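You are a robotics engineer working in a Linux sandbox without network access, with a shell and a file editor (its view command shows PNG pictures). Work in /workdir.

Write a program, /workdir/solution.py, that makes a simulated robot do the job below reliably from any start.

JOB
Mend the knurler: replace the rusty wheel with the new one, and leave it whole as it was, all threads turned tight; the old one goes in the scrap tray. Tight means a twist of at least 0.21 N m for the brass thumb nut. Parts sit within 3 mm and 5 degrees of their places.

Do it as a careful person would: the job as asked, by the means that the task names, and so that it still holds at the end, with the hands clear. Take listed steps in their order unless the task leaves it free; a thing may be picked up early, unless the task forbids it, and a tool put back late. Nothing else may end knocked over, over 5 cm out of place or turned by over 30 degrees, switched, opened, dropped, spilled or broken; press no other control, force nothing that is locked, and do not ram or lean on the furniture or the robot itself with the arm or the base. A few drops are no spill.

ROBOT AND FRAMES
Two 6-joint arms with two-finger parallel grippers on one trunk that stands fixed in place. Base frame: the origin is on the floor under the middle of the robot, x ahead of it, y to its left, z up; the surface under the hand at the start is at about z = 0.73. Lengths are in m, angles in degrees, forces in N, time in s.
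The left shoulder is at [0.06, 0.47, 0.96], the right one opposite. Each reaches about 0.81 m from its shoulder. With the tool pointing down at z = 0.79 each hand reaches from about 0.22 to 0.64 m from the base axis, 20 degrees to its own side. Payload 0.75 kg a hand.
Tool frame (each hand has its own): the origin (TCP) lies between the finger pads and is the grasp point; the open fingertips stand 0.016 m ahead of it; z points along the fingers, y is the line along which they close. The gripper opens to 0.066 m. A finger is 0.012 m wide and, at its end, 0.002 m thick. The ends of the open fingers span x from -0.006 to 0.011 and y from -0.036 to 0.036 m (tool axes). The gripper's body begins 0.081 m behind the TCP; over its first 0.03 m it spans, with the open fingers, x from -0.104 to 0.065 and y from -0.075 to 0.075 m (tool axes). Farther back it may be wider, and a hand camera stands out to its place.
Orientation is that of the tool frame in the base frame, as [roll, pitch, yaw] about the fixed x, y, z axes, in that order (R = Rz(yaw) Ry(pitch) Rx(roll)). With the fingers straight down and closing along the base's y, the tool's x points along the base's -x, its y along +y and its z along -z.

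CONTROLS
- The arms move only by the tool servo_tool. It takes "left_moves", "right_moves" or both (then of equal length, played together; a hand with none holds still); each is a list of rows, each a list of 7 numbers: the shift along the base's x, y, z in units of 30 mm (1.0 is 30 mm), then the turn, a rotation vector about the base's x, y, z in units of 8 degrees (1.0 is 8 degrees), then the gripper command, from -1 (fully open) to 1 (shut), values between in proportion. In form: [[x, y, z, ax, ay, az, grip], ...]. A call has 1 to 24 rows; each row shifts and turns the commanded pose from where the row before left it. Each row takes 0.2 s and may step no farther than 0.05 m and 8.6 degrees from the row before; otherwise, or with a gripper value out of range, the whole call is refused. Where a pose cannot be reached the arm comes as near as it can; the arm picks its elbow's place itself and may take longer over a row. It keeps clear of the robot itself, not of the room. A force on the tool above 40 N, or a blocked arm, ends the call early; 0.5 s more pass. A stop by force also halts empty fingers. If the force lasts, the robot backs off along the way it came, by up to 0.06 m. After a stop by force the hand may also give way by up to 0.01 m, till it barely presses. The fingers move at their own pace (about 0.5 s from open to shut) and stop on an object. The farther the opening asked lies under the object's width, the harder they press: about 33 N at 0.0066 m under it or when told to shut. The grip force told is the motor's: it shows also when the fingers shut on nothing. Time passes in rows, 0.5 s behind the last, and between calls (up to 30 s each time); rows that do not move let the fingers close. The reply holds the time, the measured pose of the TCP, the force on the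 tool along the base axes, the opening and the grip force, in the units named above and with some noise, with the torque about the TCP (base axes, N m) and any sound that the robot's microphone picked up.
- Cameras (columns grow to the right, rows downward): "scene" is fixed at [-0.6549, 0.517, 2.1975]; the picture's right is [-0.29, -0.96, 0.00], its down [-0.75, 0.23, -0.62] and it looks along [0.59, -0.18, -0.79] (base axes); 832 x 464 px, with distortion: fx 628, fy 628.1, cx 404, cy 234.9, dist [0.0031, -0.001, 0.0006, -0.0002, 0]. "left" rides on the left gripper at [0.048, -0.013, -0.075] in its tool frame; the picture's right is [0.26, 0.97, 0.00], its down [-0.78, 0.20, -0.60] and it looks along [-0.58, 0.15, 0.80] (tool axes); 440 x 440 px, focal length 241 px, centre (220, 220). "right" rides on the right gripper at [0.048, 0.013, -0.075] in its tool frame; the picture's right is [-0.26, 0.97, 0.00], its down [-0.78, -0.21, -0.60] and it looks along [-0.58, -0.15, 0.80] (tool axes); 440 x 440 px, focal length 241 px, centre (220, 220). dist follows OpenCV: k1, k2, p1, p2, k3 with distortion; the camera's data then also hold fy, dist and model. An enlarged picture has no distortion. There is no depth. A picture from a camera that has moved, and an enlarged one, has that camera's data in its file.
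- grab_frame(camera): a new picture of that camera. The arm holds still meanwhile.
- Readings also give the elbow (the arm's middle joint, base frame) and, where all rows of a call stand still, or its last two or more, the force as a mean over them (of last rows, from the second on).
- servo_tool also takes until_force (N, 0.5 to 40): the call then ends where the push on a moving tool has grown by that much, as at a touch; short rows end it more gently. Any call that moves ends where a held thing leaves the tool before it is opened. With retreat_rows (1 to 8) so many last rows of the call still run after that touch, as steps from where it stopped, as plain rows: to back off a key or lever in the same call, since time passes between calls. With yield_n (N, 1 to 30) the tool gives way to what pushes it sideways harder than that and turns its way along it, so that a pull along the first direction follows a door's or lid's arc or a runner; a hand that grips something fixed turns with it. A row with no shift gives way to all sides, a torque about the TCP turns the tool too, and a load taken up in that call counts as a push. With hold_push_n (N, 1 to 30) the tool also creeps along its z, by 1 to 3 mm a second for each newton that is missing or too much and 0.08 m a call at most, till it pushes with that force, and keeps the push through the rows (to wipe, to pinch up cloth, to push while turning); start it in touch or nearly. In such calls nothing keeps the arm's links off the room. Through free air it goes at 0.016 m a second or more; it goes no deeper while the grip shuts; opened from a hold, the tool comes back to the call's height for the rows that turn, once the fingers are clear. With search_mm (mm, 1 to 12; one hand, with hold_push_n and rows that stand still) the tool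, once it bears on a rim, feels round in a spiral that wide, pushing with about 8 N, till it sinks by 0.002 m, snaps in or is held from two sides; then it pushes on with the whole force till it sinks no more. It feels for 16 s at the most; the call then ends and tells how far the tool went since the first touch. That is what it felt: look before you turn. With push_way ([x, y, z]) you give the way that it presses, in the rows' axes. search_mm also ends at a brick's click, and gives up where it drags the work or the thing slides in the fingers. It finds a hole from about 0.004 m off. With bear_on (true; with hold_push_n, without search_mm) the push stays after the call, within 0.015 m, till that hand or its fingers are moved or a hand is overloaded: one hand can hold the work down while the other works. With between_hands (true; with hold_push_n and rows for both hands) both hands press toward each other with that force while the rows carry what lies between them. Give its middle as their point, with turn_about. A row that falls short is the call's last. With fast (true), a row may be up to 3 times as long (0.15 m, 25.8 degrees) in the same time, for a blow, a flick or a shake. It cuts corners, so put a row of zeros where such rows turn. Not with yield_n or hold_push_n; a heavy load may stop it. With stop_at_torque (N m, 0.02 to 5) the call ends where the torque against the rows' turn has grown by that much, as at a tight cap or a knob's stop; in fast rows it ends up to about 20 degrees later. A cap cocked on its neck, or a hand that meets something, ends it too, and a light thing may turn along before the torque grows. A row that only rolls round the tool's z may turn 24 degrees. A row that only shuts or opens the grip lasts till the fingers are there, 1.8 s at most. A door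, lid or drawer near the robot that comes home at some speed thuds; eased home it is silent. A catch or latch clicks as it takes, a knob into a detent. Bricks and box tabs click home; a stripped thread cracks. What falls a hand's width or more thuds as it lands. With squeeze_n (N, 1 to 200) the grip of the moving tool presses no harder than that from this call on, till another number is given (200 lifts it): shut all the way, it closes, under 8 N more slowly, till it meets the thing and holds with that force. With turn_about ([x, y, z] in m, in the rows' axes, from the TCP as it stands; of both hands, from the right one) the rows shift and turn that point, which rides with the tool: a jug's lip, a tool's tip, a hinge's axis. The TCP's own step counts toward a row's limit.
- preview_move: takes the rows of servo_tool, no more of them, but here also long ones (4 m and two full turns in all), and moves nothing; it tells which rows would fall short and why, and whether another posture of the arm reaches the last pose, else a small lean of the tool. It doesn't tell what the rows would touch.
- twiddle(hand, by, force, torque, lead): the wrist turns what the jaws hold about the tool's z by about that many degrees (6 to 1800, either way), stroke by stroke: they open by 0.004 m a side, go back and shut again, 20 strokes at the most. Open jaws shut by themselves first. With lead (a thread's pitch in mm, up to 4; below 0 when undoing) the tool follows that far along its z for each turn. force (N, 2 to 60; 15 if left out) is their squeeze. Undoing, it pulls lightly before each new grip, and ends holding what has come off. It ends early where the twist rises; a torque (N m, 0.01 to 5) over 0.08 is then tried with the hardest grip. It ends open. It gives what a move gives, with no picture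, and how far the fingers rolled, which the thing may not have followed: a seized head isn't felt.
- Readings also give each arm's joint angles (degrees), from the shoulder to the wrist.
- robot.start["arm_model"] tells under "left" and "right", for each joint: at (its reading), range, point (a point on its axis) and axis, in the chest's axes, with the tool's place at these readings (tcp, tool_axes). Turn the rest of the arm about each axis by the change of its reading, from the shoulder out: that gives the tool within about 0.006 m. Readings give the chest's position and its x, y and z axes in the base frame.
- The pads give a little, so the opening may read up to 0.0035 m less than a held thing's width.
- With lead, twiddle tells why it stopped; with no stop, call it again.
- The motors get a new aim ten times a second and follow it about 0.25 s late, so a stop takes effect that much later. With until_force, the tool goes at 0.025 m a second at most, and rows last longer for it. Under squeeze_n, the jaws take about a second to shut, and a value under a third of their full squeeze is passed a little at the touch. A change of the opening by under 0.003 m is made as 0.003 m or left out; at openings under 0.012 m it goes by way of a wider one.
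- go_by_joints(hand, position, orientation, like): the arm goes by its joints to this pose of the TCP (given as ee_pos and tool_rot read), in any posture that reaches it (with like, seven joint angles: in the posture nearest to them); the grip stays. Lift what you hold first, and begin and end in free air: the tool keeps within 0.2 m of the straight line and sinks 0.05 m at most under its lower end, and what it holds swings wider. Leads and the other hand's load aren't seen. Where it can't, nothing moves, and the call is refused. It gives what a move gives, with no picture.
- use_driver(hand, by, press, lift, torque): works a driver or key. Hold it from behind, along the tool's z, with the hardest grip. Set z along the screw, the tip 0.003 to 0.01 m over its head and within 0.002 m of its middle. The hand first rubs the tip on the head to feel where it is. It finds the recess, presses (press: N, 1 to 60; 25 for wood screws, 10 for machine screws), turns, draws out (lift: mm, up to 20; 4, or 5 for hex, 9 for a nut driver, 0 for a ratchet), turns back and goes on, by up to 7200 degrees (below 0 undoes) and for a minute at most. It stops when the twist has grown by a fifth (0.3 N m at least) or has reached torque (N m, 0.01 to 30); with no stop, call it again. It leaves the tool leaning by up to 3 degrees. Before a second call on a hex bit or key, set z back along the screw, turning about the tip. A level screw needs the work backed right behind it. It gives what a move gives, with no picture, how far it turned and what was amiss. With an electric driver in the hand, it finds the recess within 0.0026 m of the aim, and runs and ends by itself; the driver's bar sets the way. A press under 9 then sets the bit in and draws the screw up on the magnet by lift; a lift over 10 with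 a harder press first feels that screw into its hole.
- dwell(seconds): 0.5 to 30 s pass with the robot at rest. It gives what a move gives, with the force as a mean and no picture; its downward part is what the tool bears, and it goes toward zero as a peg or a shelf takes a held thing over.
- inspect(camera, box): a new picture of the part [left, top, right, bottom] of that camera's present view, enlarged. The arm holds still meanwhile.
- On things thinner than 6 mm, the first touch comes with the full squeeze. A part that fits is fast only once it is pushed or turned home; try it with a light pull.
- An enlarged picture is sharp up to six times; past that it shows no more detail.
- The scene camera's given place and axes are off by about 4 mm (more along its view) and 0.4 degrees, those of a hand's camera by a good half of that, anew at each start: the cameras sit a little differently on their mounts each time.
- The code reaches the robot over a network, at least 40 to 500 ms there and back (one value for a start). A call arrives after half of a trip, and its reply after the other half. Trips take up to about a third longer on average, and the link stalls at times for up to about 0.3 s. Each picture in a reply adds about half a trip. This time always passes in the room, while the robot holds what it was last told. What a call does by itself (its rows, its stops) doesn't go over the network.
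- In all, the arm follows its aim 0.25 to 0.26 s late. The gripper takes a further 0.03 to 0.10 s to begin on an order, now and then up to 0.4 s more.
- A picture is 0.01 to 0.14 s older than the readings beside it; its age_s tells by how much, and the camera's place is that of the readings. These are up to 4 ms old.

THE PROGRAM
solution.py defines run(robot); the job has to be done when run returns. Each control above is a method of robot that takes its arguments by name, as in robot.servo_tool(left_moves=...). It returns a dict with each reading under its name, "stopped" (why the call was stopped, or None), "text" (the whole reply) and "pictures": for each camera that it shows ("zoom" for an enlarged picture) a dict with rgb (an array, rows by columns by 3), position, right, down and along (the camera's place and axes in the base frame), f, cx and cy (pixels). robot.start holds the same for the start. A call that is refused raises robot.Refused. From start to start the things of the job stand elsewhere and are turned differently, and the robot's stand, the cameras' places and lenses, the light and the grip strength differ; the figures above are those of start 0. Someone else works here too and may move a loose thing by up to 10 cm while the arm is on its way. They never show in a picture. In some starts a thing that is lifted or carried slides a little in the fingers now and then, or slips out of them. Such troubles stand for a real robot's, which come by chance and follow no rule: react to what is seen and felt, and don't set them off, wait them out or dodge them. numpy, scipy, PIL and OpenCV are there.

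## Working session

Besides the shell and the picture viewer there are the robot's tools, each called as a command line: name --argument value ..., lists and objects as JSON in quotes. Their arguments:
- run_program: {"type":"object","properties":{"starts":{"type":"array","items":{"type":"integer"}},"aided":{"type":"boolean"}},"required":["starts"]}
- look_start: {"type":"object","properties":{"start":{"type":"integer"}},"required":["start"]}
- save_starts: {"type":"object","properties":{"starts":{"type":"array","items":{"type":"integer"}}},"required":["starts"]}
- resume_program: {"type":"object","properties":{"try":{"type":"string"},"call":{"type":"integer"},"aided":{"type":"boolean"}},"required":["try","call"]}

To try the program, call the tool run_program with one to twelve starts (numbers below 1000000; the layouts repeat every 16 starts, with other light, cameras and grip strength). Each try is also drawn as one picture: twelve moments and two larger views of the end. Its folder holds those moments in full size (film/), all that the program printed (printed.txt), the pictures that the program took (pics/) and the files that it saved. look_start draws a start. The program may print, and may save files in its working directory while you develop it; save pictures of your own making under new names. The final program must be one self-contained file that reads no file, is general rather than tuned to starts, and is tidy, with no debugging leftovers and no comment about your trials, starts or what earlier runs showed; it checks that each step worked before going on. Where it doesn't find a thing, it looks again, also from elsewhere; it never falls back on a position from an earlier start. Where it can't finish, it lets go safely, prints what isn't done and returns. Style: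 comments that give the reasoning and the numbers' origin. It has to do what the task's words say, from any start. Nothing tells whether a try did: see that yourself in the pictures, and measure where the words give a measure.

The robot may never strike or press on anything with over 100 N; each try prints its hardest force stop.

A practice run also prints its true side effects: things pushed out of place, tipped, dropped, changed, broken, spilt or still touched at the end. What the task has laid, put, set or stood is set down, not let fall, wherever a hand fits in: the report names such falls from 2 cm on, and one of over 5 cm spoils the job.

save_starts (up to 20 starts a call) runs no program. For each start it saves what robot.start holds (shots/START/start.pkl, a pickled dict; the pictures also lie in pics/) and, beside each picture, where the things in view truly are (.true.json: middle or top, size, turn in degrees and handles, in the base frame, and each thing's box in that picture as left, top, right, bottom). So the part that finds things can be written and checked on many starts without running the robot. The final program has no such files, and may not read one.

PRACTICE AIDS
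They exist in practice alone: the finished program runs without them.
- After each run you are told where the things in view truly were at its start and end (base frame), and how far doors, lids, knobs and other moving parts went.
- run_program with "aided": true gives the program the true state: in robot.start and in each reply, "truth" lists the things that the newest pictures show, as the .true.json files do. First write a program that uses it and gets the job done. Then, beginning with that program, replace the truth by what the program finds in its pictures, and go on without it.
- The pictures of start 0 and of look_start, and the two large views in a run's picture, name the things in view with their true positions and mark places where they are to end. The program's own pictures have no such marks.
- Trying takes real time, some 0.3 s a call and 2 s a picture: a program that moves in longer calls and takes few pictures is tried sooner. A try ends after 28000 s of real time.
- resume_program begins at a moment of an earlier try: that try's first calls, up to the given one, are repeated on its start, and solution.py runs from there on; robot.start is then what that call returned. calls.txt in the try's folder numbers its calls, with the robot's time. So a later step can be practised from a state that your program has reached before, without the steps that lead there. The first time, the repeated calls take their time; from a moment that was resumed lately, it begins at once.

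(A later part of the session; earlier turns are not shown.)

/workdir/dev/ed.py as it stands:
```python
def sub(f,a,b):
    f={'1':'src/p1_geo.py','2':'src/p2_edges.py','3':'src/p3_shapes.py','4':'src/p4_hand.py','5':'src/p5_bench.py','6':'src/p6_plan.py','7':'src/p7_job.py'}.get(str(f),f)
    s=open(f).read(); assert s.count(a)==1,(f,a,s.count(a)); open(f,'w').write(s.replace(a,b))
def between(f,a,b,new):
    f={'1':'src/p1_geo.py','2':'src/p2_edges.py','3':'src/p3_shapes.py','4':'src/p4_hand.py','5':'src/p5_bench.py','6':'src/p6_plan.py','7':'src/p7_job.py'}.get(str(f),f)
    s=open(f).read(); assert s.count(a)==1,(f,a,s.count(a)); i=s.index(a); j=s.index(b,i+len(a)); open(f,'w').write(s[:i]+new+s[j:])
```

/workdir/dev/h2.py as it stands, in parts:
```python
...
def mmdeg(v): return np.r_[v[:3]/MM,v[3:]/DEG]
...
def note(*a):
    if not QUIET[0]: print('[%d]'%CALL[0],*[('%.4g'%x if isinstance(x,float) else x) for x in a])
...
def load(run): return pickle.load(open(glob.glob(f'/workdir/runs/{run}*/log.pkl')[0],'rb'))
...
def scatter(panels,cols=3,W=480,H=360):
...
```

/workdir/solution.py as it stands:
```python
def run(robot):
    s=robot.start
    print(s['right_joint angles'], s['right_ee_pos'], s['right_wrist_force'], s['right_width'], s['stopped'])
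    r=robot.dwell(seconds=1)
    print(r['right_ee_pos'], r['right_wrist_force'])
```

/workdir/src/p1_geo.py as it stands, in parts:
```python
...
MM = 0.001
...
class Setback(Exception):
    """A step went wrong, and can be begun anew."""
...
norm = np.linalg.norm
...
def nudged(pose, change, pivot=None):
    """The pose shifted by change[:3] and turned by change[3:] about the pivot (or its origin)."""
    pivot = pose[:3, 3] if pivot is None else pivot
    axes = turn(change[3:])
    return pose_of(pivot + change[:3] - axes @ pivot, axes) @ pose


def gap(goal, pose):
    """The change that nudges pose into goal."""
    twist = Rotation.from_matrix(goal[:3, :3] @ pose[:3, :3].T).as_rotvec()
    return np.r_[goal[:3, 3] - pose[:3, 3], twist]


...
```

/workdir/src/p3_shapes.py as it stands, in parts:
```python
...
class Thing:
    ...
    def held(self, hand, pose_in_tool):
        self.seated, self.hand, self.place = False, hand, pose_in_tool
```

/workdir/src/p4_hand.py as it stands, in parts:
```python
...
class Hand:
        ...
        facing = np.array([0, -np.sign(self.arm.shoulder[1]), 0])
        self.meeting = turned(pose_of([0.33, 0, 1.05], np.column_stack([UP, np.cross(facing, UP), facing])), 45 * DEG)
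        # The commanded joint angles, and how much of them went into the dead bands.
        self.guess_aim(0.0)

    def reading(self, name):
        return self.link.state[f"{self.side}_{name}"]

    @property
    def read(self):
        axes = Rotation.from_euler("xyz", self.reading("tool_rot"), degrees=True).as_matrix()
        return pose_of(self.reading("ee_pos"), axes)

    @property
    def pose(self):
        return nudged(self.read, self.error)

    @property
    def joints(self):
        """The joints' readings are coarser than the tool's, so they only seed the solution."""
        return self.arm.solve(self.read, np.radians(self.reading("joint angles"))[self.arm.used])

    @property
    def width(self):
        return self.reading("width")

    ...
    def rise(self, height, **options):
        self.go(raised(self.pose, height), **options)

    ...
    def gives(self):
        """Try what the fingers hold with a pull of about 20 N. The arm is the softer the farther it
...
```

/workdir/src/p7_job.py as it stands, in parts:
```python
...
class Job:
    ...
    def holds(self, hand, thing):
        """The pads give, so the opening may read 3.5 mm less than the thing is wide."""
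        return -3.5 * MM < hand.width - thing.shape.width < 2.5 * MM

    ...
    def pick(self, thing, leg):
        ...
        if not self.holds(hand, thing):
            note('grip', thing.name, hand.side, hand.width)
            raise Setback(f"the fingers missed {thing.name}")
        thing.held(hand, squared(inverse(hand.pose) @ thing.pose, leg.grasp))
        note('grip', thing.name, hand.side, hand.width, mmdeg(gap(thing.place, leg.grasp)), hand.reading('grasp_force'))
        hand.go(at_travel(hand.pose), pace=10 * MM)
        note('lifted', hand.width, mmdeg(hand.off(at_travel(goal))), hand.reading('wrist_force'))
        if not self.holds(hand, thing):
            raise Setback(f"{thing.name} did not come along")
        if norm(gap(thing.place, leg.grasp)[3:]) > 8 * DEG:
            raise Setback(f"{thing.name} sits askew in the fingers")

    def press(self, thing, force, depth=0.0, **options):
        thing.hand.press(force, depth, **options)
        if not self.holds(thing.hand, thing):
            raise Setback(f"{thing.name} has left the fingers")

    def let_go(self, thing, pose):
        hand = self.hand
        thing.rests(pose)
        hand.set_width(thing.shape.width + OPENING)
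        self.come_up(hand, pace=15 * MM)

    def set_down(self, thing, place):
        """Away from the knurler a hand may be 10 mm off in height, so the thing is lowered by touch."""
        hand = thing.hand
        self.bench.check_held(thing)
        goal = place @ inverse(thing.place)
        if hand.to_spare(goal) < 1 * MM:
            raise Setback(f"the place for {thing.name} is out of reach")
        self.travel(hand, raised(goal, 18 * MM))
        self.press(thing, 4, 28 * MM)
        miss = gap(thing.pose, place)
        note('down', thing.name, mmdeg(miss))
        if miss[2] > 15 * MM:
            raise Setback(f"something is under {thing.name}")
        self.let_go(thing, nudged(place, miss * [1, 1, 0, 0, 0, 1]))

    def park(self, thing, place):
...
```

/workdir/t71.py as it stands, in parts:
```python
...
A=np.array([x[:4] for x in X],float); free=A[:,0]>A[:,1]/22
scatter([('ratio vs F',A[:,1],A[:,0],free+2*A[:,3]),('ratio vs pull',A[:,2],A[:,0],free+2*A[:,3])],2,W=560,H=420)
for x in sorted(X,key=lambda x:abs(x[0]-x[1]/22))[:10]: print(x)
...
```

```bash
cd /workdir && cat src/p1_geo.py && cat dev/mid.py dev/inject.py && ls tries 2>/dev/null | tail -5; ls
```

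```text
import copy
from collections import namedtuple
from contextlib import suppress
from itertools import product

import cv2
import numpy as np
from scipy.spatial.transform import Rotation

MM = 0.001
DEG = np.pi / 180
UP = np.array([0.0, 0.0, 1.0])


class Setback(Exception):
    """A step went wrong, and can be begun anew."""


class Trouble(Exception):
    """The job cannot be finished."""


# ---------------------------------------------------------------- poses (4 x 4 matrices)

inverse = np.linalg.inv
norm = np.linalg.norm


def pose_of(position=(0, 0, 0), axes=np.eye(3)):
    pose = np.eye(4)
    pose[:3, :3], pose[:3, 3] = axes, position
    return pose


def turn(vector):
    return Rotation.from_rotvec(vector).as_matrix()


def level(position, yaw=0.0):
    return pose_of(position, turn(UP * yaw))


def raised(pose, height):
    return pose_of(UP * height) @ pose


def turned(pose, angle):
    """The pose turned about its own z."""
    return pose @ level((0, 0, 0), angle)


def carry(pose, points):
    return np.asarray(points, float) @ pose[:3, :3].T + pose[:3, 3]


def nudged(pose, change, pivot=None):
    """The pose shifted by change[:3] and turned by change[3:] about the pivot (or its origin)."""
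    pivot = pose[:3, 3] if pivot is None else pivot
    axes = turn(change[3:])
    return pose_of(pivot + change[:3] - axes @ pivot, axes) @ pose


def gap(goal, pose):
    """The change that nudges pose into goal."""
    twist = Rotation.from_matrix(goal[:3, :3] @ pose[:3, :3].T).as_rotvec()
    return np.r_[goal[:3, 3] - pose[:3, 3], twist]


def yaw_of(pose):
    return bearing(pose[:3, 0])


def bearing(way):
    return np.arctan2(way[1], way[0])


def tilt_of(pose):
    return np.arccos(np.clip(pose[2, 2], -1, 1))


def wrapped(angle, period=2 * np.pi):
    return (angle + period / 2) % period - period / 2


def unit(vectors):
    return vectors / (norm(vectors, axis=-1, keepdims=True) + 1e-12)


def square_up(axes):
    left, _, right = np.linalg.svd(axes)
    return left @ right


def pointing(position, yaw, lean=0.0):
    """A tool pose with the fingers down. The camera looks towards yaw, and the fingertips lean
    that way too. The lean is about the closing line, so the pads stay upright."""
    return pose_of(position, turn(UP * yaw) @ turn([0, np.pi - lean, 0]))


def spread(across, height, tilt, yaw):
    """Standard deviations of a pose, from mm and degrees."""
    return np.array([across * MM, across * MM, height * MM, tilt * DEG, tilt * DEG, yaw * DEG])


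# ---------------------------------------------------------------- solids

# A box (half its size) or an upright cylinder (radius, radius, half its height).
Solid = namedtuple("Solid", "round middle half")


def box(half_x, half_y, bottom, top, x=0.0, y=0.0):
    return Solid(False, np.array([x, y, (bottom + top) / 2]), np.array([half_x, half_y, (top - bottom) / 2]))


def cylinder(radius, bottom, top, x=0.0, y=0.0):
    return box(radius, radius, bottom, top, x, y)._replace(round=True)


def widened(solid, margin):
    return solid._replace(half=solid.half + [margin, margin, 0])


def distance(solid, points):
    """From the solid's surface to each point; below zero inside."""
    off = abs(points - solid.middle)
    if solid.round:
        off = np.stack([norm(off[..., :2], axis=-1), 0 * off[..., 1], off[..., 2]], -1)
    off = off - solid.half
    return norm(np.maximum(off, 0), axis=-1) + np.minimum(off.max(-1), 0)


def rim_of(solid):
    """Points round the solid's bottom and top."""
    angle = np.arange(16) * np.pi / 8
    ring = np.column_stack([np.cos(angle), np.sin(angle)])
    if not solid.round:
        ring /= abs(ring).max(1, keepdims=True)
    return solid.middle + solid.half * [[*point, z] for z in (-1, 1) for point in ring]


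def hides(solid, points, eye):
    """Which of the points lie behind the solid, seen from eye (all in the solid's frame)."""
    start, way = points - solid.middle, eye - points + 1e-9
    first, second = (-solid.half - start) / way, (solid.half - start) / way
    enter = np.maximum(np.minimum(first, second).max(1), 0)
    leave = np.minimum(np.maximum(first, second).min(1), 1)
    if not solid.round:
        return enter < leave
    nearest = -(start[:, :2] * way[:, :2]).sum(1) / (way[:, :2] ** 2).sum(1)
    passing = start[:, :2] + np.clip(nearest, enter, leave)[:, None] * way[:, :2]
    return (enter < leave) & (norm(passing, axis=1) < solid.half[0])

# ---- practice only: survey from an old log, then go on from a state of another try
_MID=None
_prepare=Job.prepare
def _p(job):
    _prepare(job)
    spec=_MID
    if not spec: return
    bench=job.bench; link=job.hand.link; rob=link.robot
    true=level([*spec['knurler'][:2],TABLE],spec['knurler'][2]*DEG)
    if abs(gap(true,bench.frame)[5])>np.pi/2: true=turned(true,np.pi)
    to=bench.frame@inverse(true)
    named=dict(nut0=bench.nuts[0],nut1=bench.nuts[1],bridge=bench.bridge,old=bench.old,new=bench.new,tray=bench.tray)
    for key,(x,y,z,yaw,*form) in spec['things'].items():
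        named[key].rests(to@level([x,y,z],yaw*DEG)); named[key].shape=named[key].forms[form[0] if form else 0]
    if getattr(rob,'live',False):
        del rob.old[len(rob.log):]; spec['state']={k:v for k,v in rob._r.start.items() if k!='pictures'}
        _pickle.dump(spec,open('mid.pkl','wb'))
    link.state=spec['state']
    for h in job.hands: h.guess_aim(0.0); h.grip=float(np.clip(1-2*h.width/h.OPEN,-1,1))
    job.hand=job.hands[spec['hand']]
    for h in job.hands:
        if norm(h.off(h.home)[:3])<30*MM: h.go_by_joints(h.home)
    del job.to_do[1:spec['step']]
    if spec.get('recover'):
        with suppress(Setback): job.recover(named[spec['recover']])
Job.prepare=_p

# ---- practice only: let held things fall now and then
_JOB=[None]; _N=[0]; _RNG=[None]
_init=Job.__init__
def _i(self,robot):
    _init(self,robot); _JOB[0]=self; _N[0]=0; _RNG[0]=np.random.default_rng(int(abs(robot.start['left_ee_pos'][0])*1e4+abs(robot.start['right_ee_pos'][1])*1e6))
Job.__init__=_i
_call=Link.call
def _c(self,control,**k):
    job=_JOB[0]; rng=_RNG[0]
    if control=='servo_tool' and len(k)==1 and _N[0]<5:
        (key,rows),=k.items(); side=key.split('_')[0]
        held=[t for t in job.bench.things if t.hand is not None and t.hand.side==side]
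        R=np.array(rows)
        if held and R[:,6].min()>0.99 and norm(R[:,:3].sum(0))>1.3 and held[0].hand.pose[2,3]<0.9 and rng.random()<0.2:
            at=int(rng.integers(0,len(rows)))+1; t=held[0]
            rows=[list(r) for r in rows[:min(at+1,23)]]; w=t.hand.width
            for r in rows[max(at-1,0):]: r[6]=float(np.clip(1-2*(w+5*MM)/t.hand.OPEN,-1,1))
            _call(self,control,**{key:rows}); _call(self,'dwell',seconds=1.0)
            r=_call(self,control,**{key:[[0,0,0,0,0,0,1.0]]}); _N[0]+=1
            note('INJECT',t.name,carry(inverse(job.bench.frame),t.pose[:3,3])/MM,t.hand.width)
            return {**r,'stopped':'injected drop'}
    return _call(self,control,**k)
Link.call=_c
__pycache__
build.sh
dev
drops.pkl
e1.py
e2.py
edge86.pkl
final.sh
mid.sh
mont.py
nv.sh
old
pics
pk.py
pp.py
reach.py
replay.py
runs
shots
solution.py
src
start0
summ.py
t1.py
t10.py
t11.py
t12.py
t13.py
t14.py
t15.py
t16.py
t17.py
t18.py
t19.py
t2.py
t20.py
t21.py
t22.py
t23.py
t24.py
t25.py
t26.py
t27.py
t28.py
t29.py
t3.py
t30.py
t31.py
t32.py
t33.py
t34.py
t35.py
t36.py
t37.py
t38.py
t39.py
t4.py
t40.py
t41.py
t42.py
t43.py
t44.py
t45.py
t46.py
t47.py
t48.py
t49.py
t5.py
t50.py
t51.py
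t52.py
t53.py
t54.py
t55.py
t56.py
t57.py
t58.py
t59.py
t6.py
t60.py
t61.py
t62.py
t63.py
t64.py
t65.py
t66.py
t67.py
t68.py
t7.py
t70.py
t71.py
t8.py
t9.py
v012.pkl
v013.pkl
```

```bash
cd /workdir && ls runs | awk -F_ '{print $1}' | sort | uniq -c | tr '\n' ' '; grep -h "pull" runs/04*/printed.txt | head -3; cat src/p2_edges.py
```

```text
      1 002       1 003       2 004       2 005       2 006       1 007       1 008       1 009       1 010       1 011       1 012       6 013       1 014       1 015       2 016       2 017       1 018       1 019       1 020       4 021       1 022       1 023       8 024      12 025       6 026       6 029       2 030       3 031      12 032       1 033       1 034      12 035      12 036       1 037       1 038       1 039      12 040       1 041      10 042       1 043      12 044       3 045       1 046       1 047       1 048       1 049       1 050       1 051 

# ---------------------------------------------------------------- pictures and edges

class View:
    """A picture with its camera's pose, and the pixels that the fingers cover."""

    def __init__(self, picture, gains=1.0):
        self.rgb = cv2.GaussianBlur((picture["rgb"] * gains).astype(np.float32), (0, 0), 0.7)
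        self.focal = picture["f"]
        self.centre = np.array([picture["cx"], picture["cy"]])
        self.size = np.array(self.rgb.shape[1::-1])
        axes = np.column_stack([picture["right"], picture["down"], picture["along"]])
        self.pose = pose_of(picture["position"], square_up(axes))
        self.covered = np.zeros(self.rgb.shape[:2], np.uint8)

    def placed(self, pose):
        other = copy.copy(self)
        other.pose = pose
        return other

    def without(self, hulls):
        """The same view, with these convex sets of points covered as well."""
        other = copy.copy(self)
        other.covered = self.covered.copy()
        for hull in hulls:
            if carry(inverse(self.pose), hull)[:, 2].min() > 0:
                outline = cv2.convexHull(np.clip(self.pixels(hull), -9999, 9999).astype(np.int32))
                cv2.fillConvexPoly(other.covered, outline, 1)
        return other

    def pixels(self, points):
        seen = carry(inverse(self.pose), points)
        return seen[..., :2] / np.maximum(seen[..., 2:], 1e-4) * self.focal + self.centre

    def shows(self, pixels, border=4):
        inside = ((pixels > border) & (pixels < self.size - border)).all(-1)
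        index = np.clip(pixels, 0, self.size - 1).astype(int)
        return inside & (self.covered[index[..., 1], index[..., 0]] == 0)

    def colours(self, pixels):
        # Pixel middles lie at halves in the camera's figures, at whole numbers in OpenCV's.
        at = (pixels - 0.5).astype(np.float32)
        return cv2.remap(self.rgb, at[..., 0], at[..., 1], cv2.INTER_LINEAR,
                         borderMode=cv2.BORDER_REPLICATE)


Tone = namedtuple("Tone", "red blue light")


def tone(rgb):
    """Log ratios of red and blue to green, which light and shade leave alone, and log brightness."""
    logs = np.log(rgb + 6)
    return Tone(logs[..., 0] - logs[..., 1], logs[..., 2] - logs[..., 1], logs.mean(-1))


# Each camera is balanced so that the table shows in this tone.
WOOD = Tone(0.22, -0.19, 4.45)


def against_wood(view, pixels):
    return Tone(*(value - usual for value, usual in zip(tone(view.colours(pixels)), WOOD)))


def over(value, limit, soft=0.04):
    """A soft 'value > limit', from 0 to 1."""
    return 0.5 + 0.5 * np.tanh((value - limit) / (2 * soft))


# How well the tones just inside (a) and outside (b) an edge suit its kind.
EDGE_KINDS = {
    "green": lambda a, b: over(-a.red, 0.02) * over(b.red - a.red, 0.12),
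    "yellow": lambda a, b: over(-a.blue, 0.35) * over(b.blue - a.blue, 0.22),
    "yellow top": lambda a, b: over(-a.blue, 0.35) * over(a.light - b.light, 0.15),
    "brass": lambda a, b: over(-a.blue, 0.15) * over(b.blue - a.blue, 0.09),
    "red": lambda a, b: over(a.red, 0.3) * over(a.red - b.red, 0.15),
    "washer": lambda a, b: over(a.light - b.light, 0.2) * over(-b.red, 0.05),
    "bright": lambda a, b: over(a.light - b.light, 0.15),
    "dark": lambda a, b: over(b.light - a.light, 0.2),
    "any": lambda a, b: over(abs(a.light - b.light) + abs(a.blue - b.blue), 0.15),
}

# Points on an edge, its direction there, the way out of the face that it bounds, and its weight.
Edge = namedtuple("Edge", "kind points along out weight")
Fit = namedtuple("Fit", "pose share count sigma")


def line_edge(kind, start, end, out, weight=1.0, step=1.5 * MM):
    start, end = np.array(start, float), np.array(end, float)
    count = max(2, int(norm(end - start) / step))
    points = start + ((np.arange(count) + 0.5) / count)[:, None] * (end - start)
    return Edge(kind, points, np.tile(unit(end - start), (count, 1)), np.tile(out, (count, 1)), weight)


def ring_edge(kind, middle, radius, weight=1.0):
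    count = 12 * max(2, int(radius / (3 * MM)))
    angle = (np.arange(count) + 0.5) * 2 * np.pi / count
    out = np.column_stack([np.cos(angle), np.sin(angle), 0 * angle])
    return Edge(kind, middle + radius * out, np.cross(UP, out), out, weight)


def visible_edges(view, shape, pose, blockers):
    """Per edge of the shape: the edge, and its visible points with their pixels and normals."""
    eye = view.pose[:3, 3]
    edges = shape.edges(carry(inverse(pose), eye))
    points = carry(pose, np.vstack([edge.points for edge in edges]))
    free = view.shows(view.pixels(points))
    # An edge is tested from 2 mm nearer to the eye, so that its own solid does not hide it.
    points += 2 * MM * unit(eye - points)
    for other, place in [(shape, pose), *blockers]:
        back = inverse(place)
        for solid in other.solids:
            free &= ~hides(solid, carry(back, points), carry(back, eye))
    for edge, shown in zip(edges, np.split(free, np.cumsum([len(edge.points) for edge in edges]))):
        if shown.any():
            pixels, ahead, outside = (view.pixels(carry(pose, (edge.points + 1e-4 * step)[shown]))
                                      for step in (0, edge.along, edge.out))
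            normals = unit(ahead - pixels)[:, ::-1] * [-1, 1]
            normals *= np.sign(((outside - pixels) * normals).sum(1))[:, None]
            yield edge, edge.points[shown], pixels, normals


def seek_edges(view, kind, pixels, normals, reach):
    """How far along each normal (pixels) the best edge of this kind lies, and whether there is one."""
    steps = np.arange(-np.ceil(reach) - 3, np.ceil(reach) + 3.1, 0.5)
    line = pixels[:, None] + steps[None, :, None] * normals[:, None]
    side = (normals[:, ::-1] * [-1, 1])[:, None]
    profile = sum(view.colours(line + k * side) for k in (-1, 0, 1)) / 3
    steps = steps[6:-6]
    slope = norm(profile[:, 7:-5] - profile[:, 5:-7], axis=-1)
    peak = np.zeros(slope.shape, bool)
    peak[:, 1:-1] = (slope[:, 1:-1] >= slope[:, :-2]) & (slope[:, 1:-1] > slope[:, 2:])
    suits = EDGE_KINDS[kind](tone(profile[:, 2:-10]), tone(profile[:, 10:-2]))
    score = peak * suits * slope / (slope + 10) * np.exp(-0.8 * (steps / reach) ** 2)
    rows, best = np.arange(len(pixels)), np.clip(score.argmax(1), 1, len(steps) - 2)
    before, at, after = (slope[rows, best + k] for k in (-1, 0, 1))
    fraction = np.clip((before - after) / (2 * (before - 2 * at + after) - 1e-9), -0.5, 0.5)
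    return steps[best] + 0.5 * fraction, score[rows, best] > 0.15


def slide(view, shape, pose, reach, blockers=()):
    """The pose shifted across the line of sight, by up to reach (m), to where its edges suit best."""
    depth = carry(inverse(view.pose), pose[:3, 3])[2]
    span = reach / depth * view.focal
    step = max(1.0, span / 25)
    shifts = np.stack(np.meshgrid(*[np.arange(-span, span + step, step)] * 2), -1)
    straddle = max(2.0, 1.3 * MM / depth * view.focal, step)
    score, middle = np.zeros(shifts.shape[:2]), []
    for edge, points, pixels, normals in visible_edges(view, shape, pose, blockers):
        middle.append(points)
        at = pixels[::3, None] + shifts.reshape(1, -1, 2)
        across = straddle * normals[::3, None]
        suits = EDGE_KINDS[edge.kind](tone(view.colours(at - across)), tone(view.colours(at + across)))
        score += (suits * view.shows(at)).sum(0).reshape(score.shape)
    if not middle:
        return pose
    score = cv2.GaussianBlur(score, (0, 0), 1.0) * (1 - 0.1 * (norm(shifts, axis=-1) / span) ** 2)
    shift = shifts[np.unravel_index(score.argmax(), score.shape)]
    depth = carry(inverse(view.pose) @ pose, np.vstack(middle).mean(0))[2]
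    return pose_of(view.pose[:3, :2] @ shift * depth / view.focal) @ pose


def fit(views, shape, guess, sigma, start=None, pivot=None, blockers=(), reach=4 * MM):
    """The shape's pose from its edges in the views. guess and sigma are what was known before
    (turns about pivot); the search begins at start, reach wide, and narrows."""
    pivot = guess[:3, 3] if pivot is None else pivot
    pose = guess if start is None else start
    reaches = [reach * 0.6 ** k for k in range(9) if reach * 0.6 ** k > 0.7 * MM] + [0.6 * MM] * 2
    for width in reaches:
        found, sought = [], np.zeros(2)
        for view in views:
            for edge, points, pixels, normals in visible_edges(view, shape, pose, blockers):
                scale = view.focal / carry(inverse(view.pose) @ pose, points)[:, 2].mean()
                wide = max(2.0, width * scale)
                offsets, good = seek_edges(view, edge.kind, pixels, normals, wide)
                # Long straight edges also fit a shape that has slid along them, so the edges that
                # face along the shape and those that face across it are counted apart.
                facing = (normals @ (view.pixels(carry(pose, points[0] + np.eye(3)[:2] * MM)) - pixels[0]).T) ** 2
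                facing /= facing.sum(1, keepdims=True)
                sought += facing.sum(0)
                # An edge is placed to 0.3 px, and a shape is only so true.
                noise = np.hypot(0.3, shape.true_to * scale) / np.sqrt(edge.weight)
                found.append((view, points[good], (pixels + offsets[:, None] * normals)[good],
                              normals[good], facing[good], noise, max(1.5 * noise, wide / 4)))
        for _ in range(4):
            moved = gap(pose @ inverse(guess) @ pose_of(pivot), pose_of(pivot))
            centre = pivot + moved[:3]
            normal, pull, count = np.diag(sigma ** -2.0), moved / sigma ** 2, np.zeros(2)
            for view, points, targets, normals, facing, noise, outlier in found:
                points = carry(pose, points)
                seen = carry(inverse(view.pose), points)
                miss = ((view.pixels(points) - targets) * normals).sum(1)
                slope = np.column_stack([normals, -(normals * seen[:, :2]).sum(1) / seen[:, 2]])
                slope = (slope * view.focal / seen[:, 2:]) @ view.pose[:3, :3].T
                rows = np.hstack([slope, np.cross(points - centre, slope)])
                # Neighbours on an edge share their errors, so ten count as one.
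                weights = 0.1 / noise ** 2 / (1 + (miss / outlier) ** 2)
                normal, pull = normal + rows.T @ (weights[:, None] * rows), pull + rows.T @ (weights * miss)
                count += facing[abs(miss) < 2.5 * noise].sum(0)
            pose = nudged(pose, -np.linalg.solve(normal, pull), centre)
    return Fit(pose, (count / (sought + 3)).min(), count.sum(), np.sqrt(np.diag(inverse(normal))))
```

```bash
cd /workdir && ls -d runs/04[6-9]* runs/05*; for d in runs/04[6-9]* runs/05*; do echo $d; ls $d | tr '\n' ' '; head -c 300 $d/printed.txt; done 2>/dev/null | head -60; cat nv.sh; cat dev/logwrap.py; cat pp.py; cat dev/h2.py
```

```text
runs/046_start415
runs/047_start405
runs/048_start405
runs/049_start405
runs/050_start415
runs/051_start415
runs/046_start415
calls.txt film film.png log.pkl notes.txt pics printed.txt solution.py Trying again: the right hand was stopped: stopped in row 6 (right hand): the held thing left the tool; the commanded pose is now the measured one
Trying again: a thumb nut no longer lies as it did
runs/047_start405
calls.txt film film.png log.pkl mid.pkl notes.txt pics printed.txt solution.py Trying again: the left hand was stopped: stopped in row 3 (left hand): the force on the tool passed its limit at 40 N (the readings are from after the stop); the commanded pose is now the measured one
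Trying again: the left hand was stopped: stopped in row 3 (left hand): the force on the tool passedruns/048_start405
calls.txt film film.png printed.txt solution.py [44.8, 38.7, 0.0, 74.1, -0.4, 68.4, -0.4] [0.4201, 0.1138, 0.8411] [179.7, -1.1, 134.7] [18.6, -24.7, 0.0, 126.5, 0.0, 79.0, 18.3] None
runs/049_start405
calls.txt film film.png printed.txt solution.py [46.3, 56.5, 0.0, 47.1, 174.0, -41.5, -173.5] [0.546, -0.0182, 0.8415] [177.5, 35.1, 136.3] [18.9, -25.5, 0.0, 125.1, 1.8, 79.2, 17.9] None
runs/050_start415
calls.txt film film.png log.pkl mid.pkl notes.txt pics printed.txt solution.py Trying again: a thumb nut no longer lies as it did
runs/051_start415
calls.txt film film.png printed.txt solution.py [48.3, 53.8, 0.0, 46.6, 6.0, 79.3, -160.8] [0.4267, -0.028, 0.8366] [-1.2, -0.7, -4.1] 0.0248 None
[0.4265, -0.0279, 0.8376] [-0.3, -0.1, -3.5]
#!/bin/bash
# nv.sh run [from to] [exclude]
sed 's/  */ /g; s/ sig \[.*\]$//; s/\[ /[/g' runs/$1*/notes.txt | awk -v a=${2:-0} -v b=${3:-99999} '{n=substr($1,2)+0; if(n>=a&&n<=b)print}' | grep -v "${4:-^$}" | cut -c1-160


# ---- development logging
import pickle as _pickle, traceback as _tb, time as _time, os as _os
from PIL import Image as _Image
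def mmdeg(v): return np.r_[v[:3]/MM,v[3:]/DEG]
_RESUME=None
class _Rec:
    def __init__(s,robot):
        s._r=robot; s.start=robot.start; s.Refused=robot.Refused; s.log=[]; s.old=[]; s.live=not hasattr(type(robot),'replay')
        if _RESUME and s.live:
            s.start,old=_pickle.load(open(f'/workdir/runs/{_RESUME[0]}/log.pkl','rb')); s.old=old[:_RESUME[1]]
    def __getattr__(s,n):
        def f(**k):
            if len(s.log)<len(s.old):
                m,kk,r=s.old[len(s.log)]; assert m==n,(len(s.log),m,n); s.log.append((m,kk,r))
                if 'refused' in r: raise s.Refused(r['refused'])
                return {**r,'pictures':{a:{**b,'rgb':cv2.imdecode(b['png'],1)} for a,b in r.get('pictures',{}).items()}}
            try: r=getattr(s._r,n)(**k)
            except s.Refused as e:
                s.log.append((n,k,{'refused':str(e)})); note('REFUSED',str(e)[:200]); raise
            s.log.append((n,k,{**r,'pictures':{a:{**{x:y for x,y in b.items() if x!='rgb'},'png':cv2.imencode('.png',b['rgb'])[1] if s.live else None} for a,b in r.get('pictures',{}).items()}})); return r
        return f
_NOTES=[]; _REC=[None]
def note(*a):
    with np.printoptions(precision=2,suppress=True,linewidth=200):
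        _NOTES.append('[%d] '%(len(_REC[0].log) if _REC[0] else 0)+' '.join(('%.4g'%x if isinstance(x,float) else str(x)) for x in a))
_run=run
def run(robot):
    t0=_time.time()
    rec=_REC[0]=_Rec(robot)
    try: _run(rec)
    except Exception:
        note(_tb.format_exc()); print(_tb.format_exc()[-400:])
    finally:
        note('real %.0f s'%(_time.time()-t0),'cpu %.0f'%_time.process_time(),'clock',[r.get('clock') for n,k,r in rec.log][-1:])
        if rec.live:
            _pickle.dump((rec.start,rec.log),open('log.pkl','wb')); open('notes.txt','w').write('\n'.join(_NOTES)+'\n')
# pp.py run cols scale first last : the try's own pictures
import sys,glob,cv2,numpy as np
fs=[f for f in sorted(glob.glob(f'/workdir/runs/{sys.argv[1]}/pics/*.png'))]
if len(sys.argv)==4: print(' '.join(f.split('/')[-1][:-4] for f in fs)); sys.exit()
fs=[f for f in fs if int(f.split('/')[-1][:3]) in [int(a) for a in sys.argv[4:]]]
cols=int(sys.argv[2]); S=int(440*float(sys.argv[3])); M=np.zeros((S*((len(fs)+cols-1)//cols),S*cols,3),np.uint8)
for k,f in enumerate(fs):
    im=cv2.resize(cv2.imread(f),(S,S),interpolation=cv2.INTER_AREA); cv2.putText(im,f.split('/')[-1][:-4],(3,14),0,0.5,(0,255,255)); M[k//cols*S:k//cols*S+S,k%cols*S:k%cols*S+S]=im
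cv2.imwrite('/workdir/pics/m.png',M)
import pickle,sys,json,glob,re,time,numpy as np,cv2
from PIL import Image
exec(''.join(open(f).read() for f in sorted(glob.glob(__import__('os').environ.get('SRC','/workdir/src')+'/p*.py'))))
np.set_printoptions(precision=2,suppress=True,linewidth=220)
def mmdeg(v): return np.r_[v[:3]/MM,v[3:]/DEG]
QUIET=[False]; CALL=[0]
def note(*a):
    if not QUIET[0]: print('[%d]'%CALL[0],*[('%.4g'%x if isinstance(x,float) else x) for x in a])
class End(Exception): pass
def load(run): return pickle.load(open(glob.glob(f'/workdir/runs/{run}*/log.pkl')[0],'rb'))
def rgb_of(p): return cv2.imdecode(p['png'],1)
class Replay:
    replay=True
    class Refused(Exception): pass
    def __init__(s,run,upto=None):
        s.start,s.log=load(run); s.i=0; s.upto=upto or len(s.log)
    def __getattr__(s,n):
        def f(**k):
            if s.i>=s.upto: raise End('end')
            m,kk,r=s.log[s.i]; s.i+=1; CALL[0]=s.i
            if m!=n: raise End(f'call {s.i}: asked {n}, logged {m}')
            if 'refused' in r: raise s.Refused(r['refused'])
            return {**r,'pictures':{a:{**p,'rgb':rgb_of(p)} for a,p in r.get('pictures',{}).items()}}
        return f
def replay(run,upto=None,quiet=True):
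    """returns job, {call: view}; each view has .items (shapes with poses) as known right after it was taken"""
    global _MID
    f=glob.glob(f'/workdir/runs/{run}*/mid.pkl'); _MID=pickle.load(open(f[0],'rb')) if f else None
    V={}; old=Hand.look; job=Job(Replay(run,upto)); QUIET[0]=quiet
    def look(self,*a,**k):
        v=old(self,*a,**k); v.tool=self.pose; v.bench=copy.copy(job.bench); v.things=[(t.name,t.shape,t.pose,t.seated,t.hand is not None) for t in job.bench.things if t.place is not None]; v.camera=self.camera; V[CALL[0]]=v; return v
    Hand.look=look
    try: job.mend()
    except (End,Trouble,Setback) as e: print('replay ended:',repr(e),CALL[0])
    finally: Hand.look=old; QUIET[0]=False
    return job,V
def overlay(view,items,sc=2,blockers=()):
    im=cv2.resize(view.rgb.clip(0,255).astype(np.uint8),None,fx=sc,fy=sc,interpolation=cv2.INTER_CUBIC)
    for shape,pose in items:
        for e,p,px,n in visible_edges(view,shape,pose,blockers):
            for q in px: cv2.circle(im,tuple(int(v) for v in q*sc),1,(255,0,255),-1)
    return im
def save(ims,cols,path='/workdir/pics/m.png'):
    h=max(i.shape[0] for i in ims); w=max(i.shape[1] for i in ims); M=np.zeros((h*((len(ims)+cols-1)//cols),w*cols,3),np.uint8)
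    for k,i in enumerate(ims): M[k//cols*h:k//cols*h+i.shape[0],k%cols*w:k%cols*w+i.shape[1]]=i
    Image.fromarray(M).save(path)
def flat(view,pose,r,n=500):
    a=np.linspace(-r,r,n); X,Y=np.meshgrid(a,-a); return view.colours(view.pixels(carry(pose,np.stack([X,Y,0*X],-1)))).clip(0,255).astype(np.uint8)
def radial(view,pose,rs,a0=0,a1=360):
    A,Rr=np.meshgrid(np.radians(np.linspace(a0,a1,180)),rs); return tone(view.colours(view.pixels(carry(pose,np.stack([Rr*np.cos(A),Rr*np.sin(A),0*A],-1)))))
def load_views(f):
    out={}
    for k,d in pickle.load(open(f,'rb')).items():
        w=View.__new__(View); w.__dict__.update(d); out[k]=w
    return out
def ground(bench):
    im=np.zeros((*bench.ground.shape,3),np.uint8); im[bench.ground==1]=(150,110,70); im[bench.ground==-1]=(200,200,255)
    for shape,pose in bench.all_but():
        for so in shape.solids:
            i,j=cells_of(carry(pose,rim_of(so))); cv2.polylines(im,[cv2.convexHull(np.column_stack([j,i]).astype(np.int32))],True,(0,255,0))
    return im[::-1,::-1].copy()
def scatter(panels,cols=3,W=480,H=360):
    ims=[]
    for title,x,y,*c in panels:
        x,y=np.array(x,float),np.array(y,float); im=np.full((H,W,3),255,np.uint8)
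        fx=lambda v:int(45+(v-x.min())/(np.ptp(x)+1e-9)*(W-55)); fy=lambda v:int(H-25-(v-y.min())/(np.ptp(y)+1e-9)*(H-50))
        for v in np.linspace(x.min(),x.max(),6): cv2.line(im,(fx(v),20),(fx(v),H-20),(225,)*3); cv2.putText(im,'%.3g'%v,(fx(v)-18,H-6),0,0.4,(0,0,0))
        for v in np.linspace(y.min(),y.max(),6): cv2.line(im,(40,fy(v)),(W,fy(v)),(225,)*3); cv2.putText(im,'%.3g'%v,(0,fy(v)+4),0,0.4,(0,0,0))
        for k,(a,b) in enumerate(zip(x,y)): cv2.circle(im,(fx(a),fy(b)),2,[(0,0,220),(220,0,0),(0,160,0),(200,120,0)][int(c[0][k])%4] if c else (0,0,220),-1)
        cv2.putText(im,title,(60,14),0,0.5,(0,0,0)); ims.append(im)
    save(ims,cols)
class FakeHand:
    def __init__(s,v): s.camera=v['camera']; s.side=v['side']; s.error=np.zeros(6)
    def learn(s,view): s.error=gap(view.pose@inverse(s.camera),view.read)
def case(d):
    v=View.__new__(View); v.__dict__.update(d['view']); v.rgb=v.rgb.astype(np.float32); v.hand=FakeHand(d['view']); b=Bench(); b.frame=d['frame']
    for t,(n,p,se,held) in zip(b.things,d['things']):
        if p is not None: t.rests(p,se)
    for t in b.nuts:
        if t.seated: t.seat=carry(inverse(b.frame),t.pose[:3,3])
    return v,b
def cases(*runs): return [d for r in runs for d in pickle.load(open(f'/workdir/dev/cases_{r}.pkl','rb'))]

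exec(open('/workdir/dev/mid.py').read())
if __import__('os').environ.get('INJ'): exec(open('/workdir/dev/inject.py').read())
```

```bash
cd /workdir && cat > t72.py <<'E'
exec(open('dev/h2.py').read())
rows=[]
for f in sorted(glob.glob('runs/0[34]*/notes.txt')):
    L=open(f).read().split('\n')
    for k,l in enumerate(L):
        m=re.match(r'\[(\d+)\] pull (\S+) (\S+) \[(.*?)\] (\S+)',l)
        if m:
            F=[float(x) for x in m.group(4).replace(',',' ').split()]
            rows.append((float(m.group(2)),float(m.group(3)),-F[2],float(m.group(5)),f))
R=np.array([r[:4] for r in rows]); print(len(R))
scatter([('ratio vs F',R[:,2],R[:,1],(R[:,1]>R[:,2]/22)*1),('F vs pull',R[:,0],R[:,2],(R[:,1]>R[:,2]/22)*1),('width vs F',R[:,2],R[:,3]*1000,(R[:,1]>R[:,2]/22)*1)])
E
python3 t72.py
```

```text
269
```

View /workdir/pics/m.png

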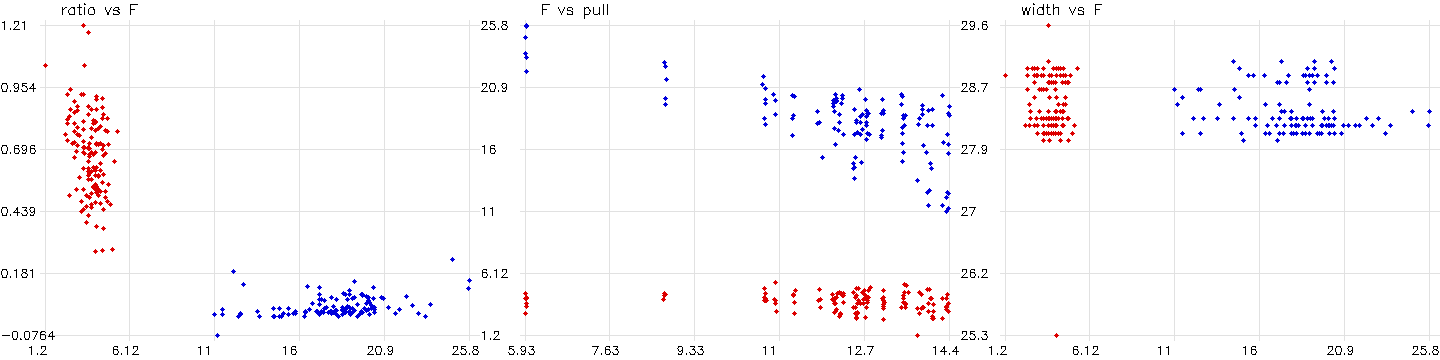

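```bash
cd /workdir && cp -r src old/src_052 && cat dev/ed.py && python3 - <<'E'
exec(open('dev/ed.py').read())
between(4,'        """Try what the fingers hold with a pull','    # -- seeing','''        """Try what the fingers hold with a pull of 11 to 25 N. The arm is the softer the farther it
        reaches: 4 N a mm at 0.25 m from the shoulder, 1.3 N at 0.55 m. With a free thing only the
        joints' friction shows, 6 N at most, and a fast one lets the tool go a quarter of the way at most."""
        before = self.pose[2, 3]
        pull = 0.024 * norm((self.pose[:3, 3] - self.arm.shoulder)[:2])
        self.rise(pull, pace=4 * MM)
        note('pull', pull / MM, (self.pose[2, 3] - before) / pull, self.reading('wrist_force'), self.width)
        return -self.reading("wrist_force")[2] < 8 or self.pose[2, 3] - before > pull / 2

''')
E
grep -n "def gives" -A 14 src/p4_hand.py; grep -n "holds" src/*.py
```

```text
def sub(f,a,b):
    f={'1':'src/p1_geo.py','2':'src/p2_edges.py','3':'src/p3_shapes.py','4':'src/p4_hand.py','5':'src/p5_bench.py','6':'src/p6_plan.py','7':'src/p7_job.py'}.get(str(f),f)
    s=open(f).read(); assert s.count(a)==1,(f,a,s.count(a)); open(f,'w').write(s.replace(a,b))
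def between(f,a,b,new):
    f={'1':'src/p1_geo.py','2':'src/p2_edges.py','3':'src/p3_shapes.py','4':'src/p4_hand.py','5':'src/p5_bench.py','6':'src/p6_plan.py','7':'src/p7_job.py'}.get(str(f),f)
    s=open(f).read(); assert s.count(a)==1,(f,a,s.count(a)); i=s.index(a); j=s.index(b,i+len(a)); open(f,'w').write(s[:i]+new+s[j:])
253:    def gives(self):
254-        """Try what the fingers hold with a pull of 11 to 25 N. The arm is the softer the farther it
255-        reaches: 4 N a mm at 0.25 m from the shoulder, 1.3 N at 0.55 m. With a free thing only the
256-        joints' friction shows, 6 N at most, and a fast one lets the tool go a quarter of the way at most."""
257-        before = self.pose[2, 3]
258-        pull = 0.024 * norm((self.pose[:3, 3] - self.arm.shoulder)[:2])
259-        self.rise(pull, pace=4 * MM)
260-        note('pull', pull / MM, (self.pose[2, 3] - before) / pull, self.reading('wrist_force'), self.width)
261-        return -self.reading("wrist_force")[2] < 8 or self.pose[2, 3] - before > pull / 2
262-
263-    # -- seeing
264-
265-    def would_see(self, pose):
266-        """The camera's field at this tool pose, with the fingers as they are."""
267-        return self.blank.placed(self.camera).without(Gripper(self.width).hulls()).placed(pose @ self.camera)
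src/p4_hand.py:270:        """A picture, enlarged to the part that holds these points if any are given."""
src/p6_plan.py:5:# The tool's height between places: what it holds then passes 20 mm over the thumb nuts.
src/p7_job.py:131:    def holds(self, hand, thing):
src/p7_job.py:161:        if not self.holds(hand, thing):
src/p7_job.py:168:        if not self.holds(hand, thing):
src/p7_job.py:175:        if not self.holds(thing.hand, thing):
src/p7_job.py:354:        if not self.holds(hand, nut):
src/p7_job.py:371:            if risen > fast_till and hand.gives() and self.holds(hand, nut):
src/p7_job.py:392:                if found.share < 0.3 or not self.holds(giver, nut):
src/p7_job.py:400:            if not self.holds(taker, nut):
src/p7_job.py:473:        if thing.hand is None or not self.holds(hand, thing):
src/p7_job.py:531:            if thing.hand is not None and self.holds(hand, thing):
```

```bash
cd /workdir && cat > t73.py <<'E'
exec(open('dev/h2.py').read())
for f in sorted(glob.glob('runs/0[345]*/log.pkl')):
    if 'inject' in open(f.replace('log.pkl','solution.py')).read().lower(): continue
    p=open(f.replace('log.pkl','printed.txt')).read()
    if 'left the' not in p and 'come along' not in p: continue
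    st,log=pickle.load(open(f,'rb'))
    for k,(m,kk,r) in enumerate(log):
        if r.get('stopped') and 'left the tool' in r['stopped']:
            s='left' if '(left hand)' in r['stopped'] else 'right'
            print(f.split('/')[1],k+1,s,'w before %.1f'%(1e3*[x[2][s+'_width'] for x in log[:k] if s+'_width' in x[2]][-1]),'w %.1f'%(1e3*r[s+'_width']),'z %.3f'%r[s+'_ee_pos'][2],'grip',r[s+'_grasp_force'], 'thud' if 'thud' in r['text'] else '')
E
python3 t73.py
```

```text
032_start84 88 left w before 28.2 w 0.0 z 0.777 grip 26.2 
032_start84 161 left w before 47.6 w 0.0 z 0.817 grip 25.5 
032_start86 97 right w before 31.7 w 0.0 z 0.851 grip 25.6 
033_start86 97 right w before 31.7 w 0.0 z 0.851 grip 25.6 
034_start86 97 right w before 31.7 w 0.0 z 0.851 grip 25.6 
034_start86 272 left w before 28.5 w 0.0 z 0.836 grip 22.7 
035_start208 172 left w before 28.6 w 0.0 z 0.850 grip 24.0 
035_start213 93 left w before 31.7 w 0.0 z 0.846 grip 26.0 
035_start213 223 left w before 28.2 w 0.0 z 0.850 grip 23.4 
035_start214 169 right w before 31.7 w 0.0 z 0.798 grip 22.8 
035_start214 201 right w before 46.4 w 45.7 z 0.823 grip 0.0 
035_start218 132 left w before 31.5 w 0.0 z 0.853 grip 23.6 
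036_start226 80 left w before 29.0 w 0.0 z 0.829 grip 22.6 
036_start232 47 left w before 29.7 w 0.0 z 0.857 grip 20.1 
036_start234 299 left w before 28.5 w 0.0 z 0.786 grip 25.4 
036_start234 347 left w before 29.3 w 0.0 z 0.831 grip 25.6 
037_start232 47 left w before 29.7 w 0.0 z 0.857 grip 20.1 
038_start232 47 left w before 29.7 w 0.0 z 0.857 grip 20.1 
040_start304 126 left w before 46.7 w 0.0 z 0.818 grip 25.2 
040_start306 264 left w before 28.5 w 0.0 z 0.845 grip 26.0 
040_start306 277 left w before 28.9 w 0.0 z 0.786 grip 24.1 
040_start307 43 right w before 28.3 w 0.0 z 0.856 grip 25.9 
040_start307 251 right w before 28.2 w 0.0 z 0.820 grip 25.5 
040_start314 163 left w before 46.1 w 0.0 z 0.771 grip 26.0 
041_start306 264 left w before 28.5 w 0.0 z 0.845 grip 26.0 
041_start306 277 left w before 28.9 w 0.0 z 0.786 grip 24.1 
045_start405 99 left w before 31.8 w 0.0 z 0.757 grip 24.8 
046_start415 46 right w before 28.5 w 0.0 z 0.840 grip 26.0 
```

```bash
cd /workdir && ./nv.sh 035_start214 195 215; python3 - <<'E'
exec(open('dev/h2.py').read())
st,log=load('035_start214')
for k in range(197,206):
    m,kk,r=log[k]; print(k+1,m,{a:(len(b) if isinstance(b,list) else b) for a,b in kk.items()},r.get('right_width'),r.get('right_grasp_force'),r.get('right_ee_pos'),r.get('stopped'))
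print(log[200][2]['text'][:900])
E
```

```text
[197] lined T [-0.76 -0.4 4.14 -0.27 0.48 0.18]
[198] peck [-0.8 -0.56 -2.87 -0.15 0.27 -0.11] [1.8, -0.1, 0.4]
[199] press 12 {} None [0.1, -1.0, 14.7] 0.0317
[199] sink [-0.1 0.49 -0. 0.26 -0.03 -0.18]
[201] SETBACK the right hand was stopped: stopped in row 4 (right hand): the held thing left the tool; the commanded pose is now the measured one
[206] fix right True True 0.667 198 err [-2.59 1.65 -0.73 -0.73 -2.41 0.35]
[207] check the bridge Bridge 0.9449 390 [-0.22 0.47 1.81 0.08 -0.65 -0.24]
[207] leg the bridge right 11.22 lean 0 True take -89.96 put [0. 0. 51.] -89.73
[209] fix right False True 0.8098 283 err [-1.1 1.41 -2.21 -1.11 -2.28 1.2 ]
[213] grip the bridge right 0.0317 [-0.6 0. 0.51 0. -0.57 0. ] 33.4
[214] lifted 0.0317 [-0.99 0.85 6.81 0.89 -0.6 -0.05] [0.9, 0.0, -4.8]
198 servo_tool {'right_moves': 3} 0.0317 33.1 [0.3771, -0.0136, 0.8182] None
199 servo_tool {'right_moves': 7, 'hold_push_n': 12, 'push_way': 3} 0.0317 33.2 [0.3777, -0.0127, 0.8046] None
200 servo_tool {'right_moves': 2} 0.0464 2.2 [0.3772, -0.014, 0.7953] None
201 servo_tool {'right_moves': 5} 0.0457 0.0 [0.3764, -0.0203, 0.8227] stopped in row 4 (right hand): the held thing left the tool; the commanded pose is now the measured one
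202 servo_tool {'right_moves': 2} 0.0457 0.0 [0.3765, -0.0202, 0.8227] None
203 servo_tool {'right_moves': 2} 0.0457 0.0 [0.3758, -0.0207, 0.8484] None
204 go_by_joints {'hand': 'right', 'position': 3, 'orientation': 3, 'like': 7} 0.0457 0.0 [0.3745, -0.0231, 0.8502] None
205 servo_tool {'right_moves': 12} 0.0457 0.1 [0.2969, -0.0182, 1.0299] None
206 grab_frame {'camera': 'right'} None None None None
clock: 374.1
left_ee_pos: [0.2684, 0.3976, 1.0055]
left_tool_rot: [-179.1, 1.9, -178.1]
left_wrist_force: [0.5, 0.6, -0.5]
left_torque: [0.0, 0.01, -0.05]
left_width: 0.0601
left_grasp_force: 0.0
left_joint angles: [19.0, -26.9, 0.0, 126.4, 0.2, 78.4, 20.8]
left_elbow: [-0.018, 0.4971, 1.2541]
right_ee_pos: [0.3764, -0.0203, 0.8227]
right_tool_rot: [176.4, -2.1, -91.2]
right_wrist_force: [-1.8, -2.7, 0.7]
right_torque: [0.06, 0.01, -0.02]
right_width: 0.0457
right_grasp_force: 0.0
right_joint angles: [54.2, 51.9, 0.0, 52.9, 1.8, 79.0, -34.9]
right_elbow: [0.219, -0.249, 1.0979]
right joints allow a turn about the tool's z of: [210.0, -140.0]
chest position: [0.0001, -0.0001, 0.9602]
chest axes: [[1.0, 0.0, 0.0], [0.0, 1.0, 0.0], [0.0, 0.0, 1.0]]
stopped in row 4 (right hand): the held thing left the tool; the commanded pose is now the measured one
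```

```bash
cd /workdir && python3 - <<'E'
exec(open('dev/ed.py').read())
sub(4,'''    @property
    def rolled(self):''','''    @property
    def empty(self):
        """Whether the fingers have shut on nothing; no part is thinner than 10 mm."""
        return self.width < 3 * MM

    @property
    def rolled(self):''')
sub(7,'''    def holds(self, hand, thing):
        """The pads give, so the opening may read 3.5 mm less than the thing is wide."""''','''    def holds(self, hand, thing):
        """Whether it is gripped squarely. The pads give, so the opening may read 3.5 mm less than its width."""''')
sub(7,'''        thing.hand.press(force, depth, **options)
        if not self.holds(thing.hand, thing):
''','''        thing.hand.press(force, depth, **options)
        if thing.hand.empty:
''')
sub(7,'''        miss = gap(thing.pose, place)
        note('down', thing.name, mmdeg(miss))
        if miss[2] > 15 * MM:
            raise Setback(f"something is under {thing.name}")
        self.let_go(thing, nudged(place, miss * [1, 1, 0, 0, 0, 1]))
''','''        miss, square = gap(thing.pose, place), self.holds(hand, thing)
        note('down', thing.name, mmdeg(miss))
        if miss[2] > 15 * MM and square:
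            raise Setback(f"something is under {thing.name}")
        self.let_go(thing, nudged(place, miss * [1, 1, 0, 0, 0, 1]))
        if not square:
            raise Setback(f"{thing.name} had shifted in the fingers")
''')
sub(7,'''            if risen > fast_till and hand.gives() and self.holds(hand, nut):
                return nut.held(hand, grasp)
''','''            if risen > fast_till and hand.gives():
                nut.held(hand, grasp)
                if not self.holds(hand, nut):
                    raise Setback("a thumb nut has slid in the fingers")
                return
''')
sub(7,'''        if thing.hand is None or not self.holds(hand, thing):
            # What''','''        if thing.hand is None or hand.empty:
            # What''')
sub(7,'''            if thing.hand is not None and self.holds(hand, thing):
''','''            if thing.hand is not None and not hand.empty:
''')
E
grep -n "def withdraw" -A 14 src/p7_job.py; tail -3 runs/044_start404/calls.txt; cat runs/044_start404/printed.txt
```

```text
532:    def withdraw(self):
533-        """Lay down whatever is held, and take the hand away."""
534-        hand = self.hand
535-        for thing in self.bench.things:
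536-            if thing.hand is not None and not hand.empty:
537-                try:
538-                    self.set_aside(thing)
539-                except (Setback, Trouble):
540-                    with suppress(Setback):
541-                        hand.rise(TABLE - thing.pose[2, 3] - 3 * MM, pace=6 * MM, until_force=12)
542-        hand.set_width(hand.width + OPENING)
543-        self.travel(hand, hand.home)
544-
545-
546-def run(robot):
129 235.2 s inspect
130 239.6 s servo_tool
131 242.9 s servo_tool
Trying again: the left hand was stopped: stopped in row 9 (left hand): the held thing left the tool; the commanded pose is now the measured one
Trying again: the right hand was stopped: stopped in row 1 (right hand): the held thing left the tool; the commanded pose is now the measured one
Stopped: there is no way to move the bridge. Not done: lift off the bridge, lay the rusty wheel in the tray, put in the new wheel, put back the bridge, screw on the first thumb nut, screw on the second thumb nut.
```

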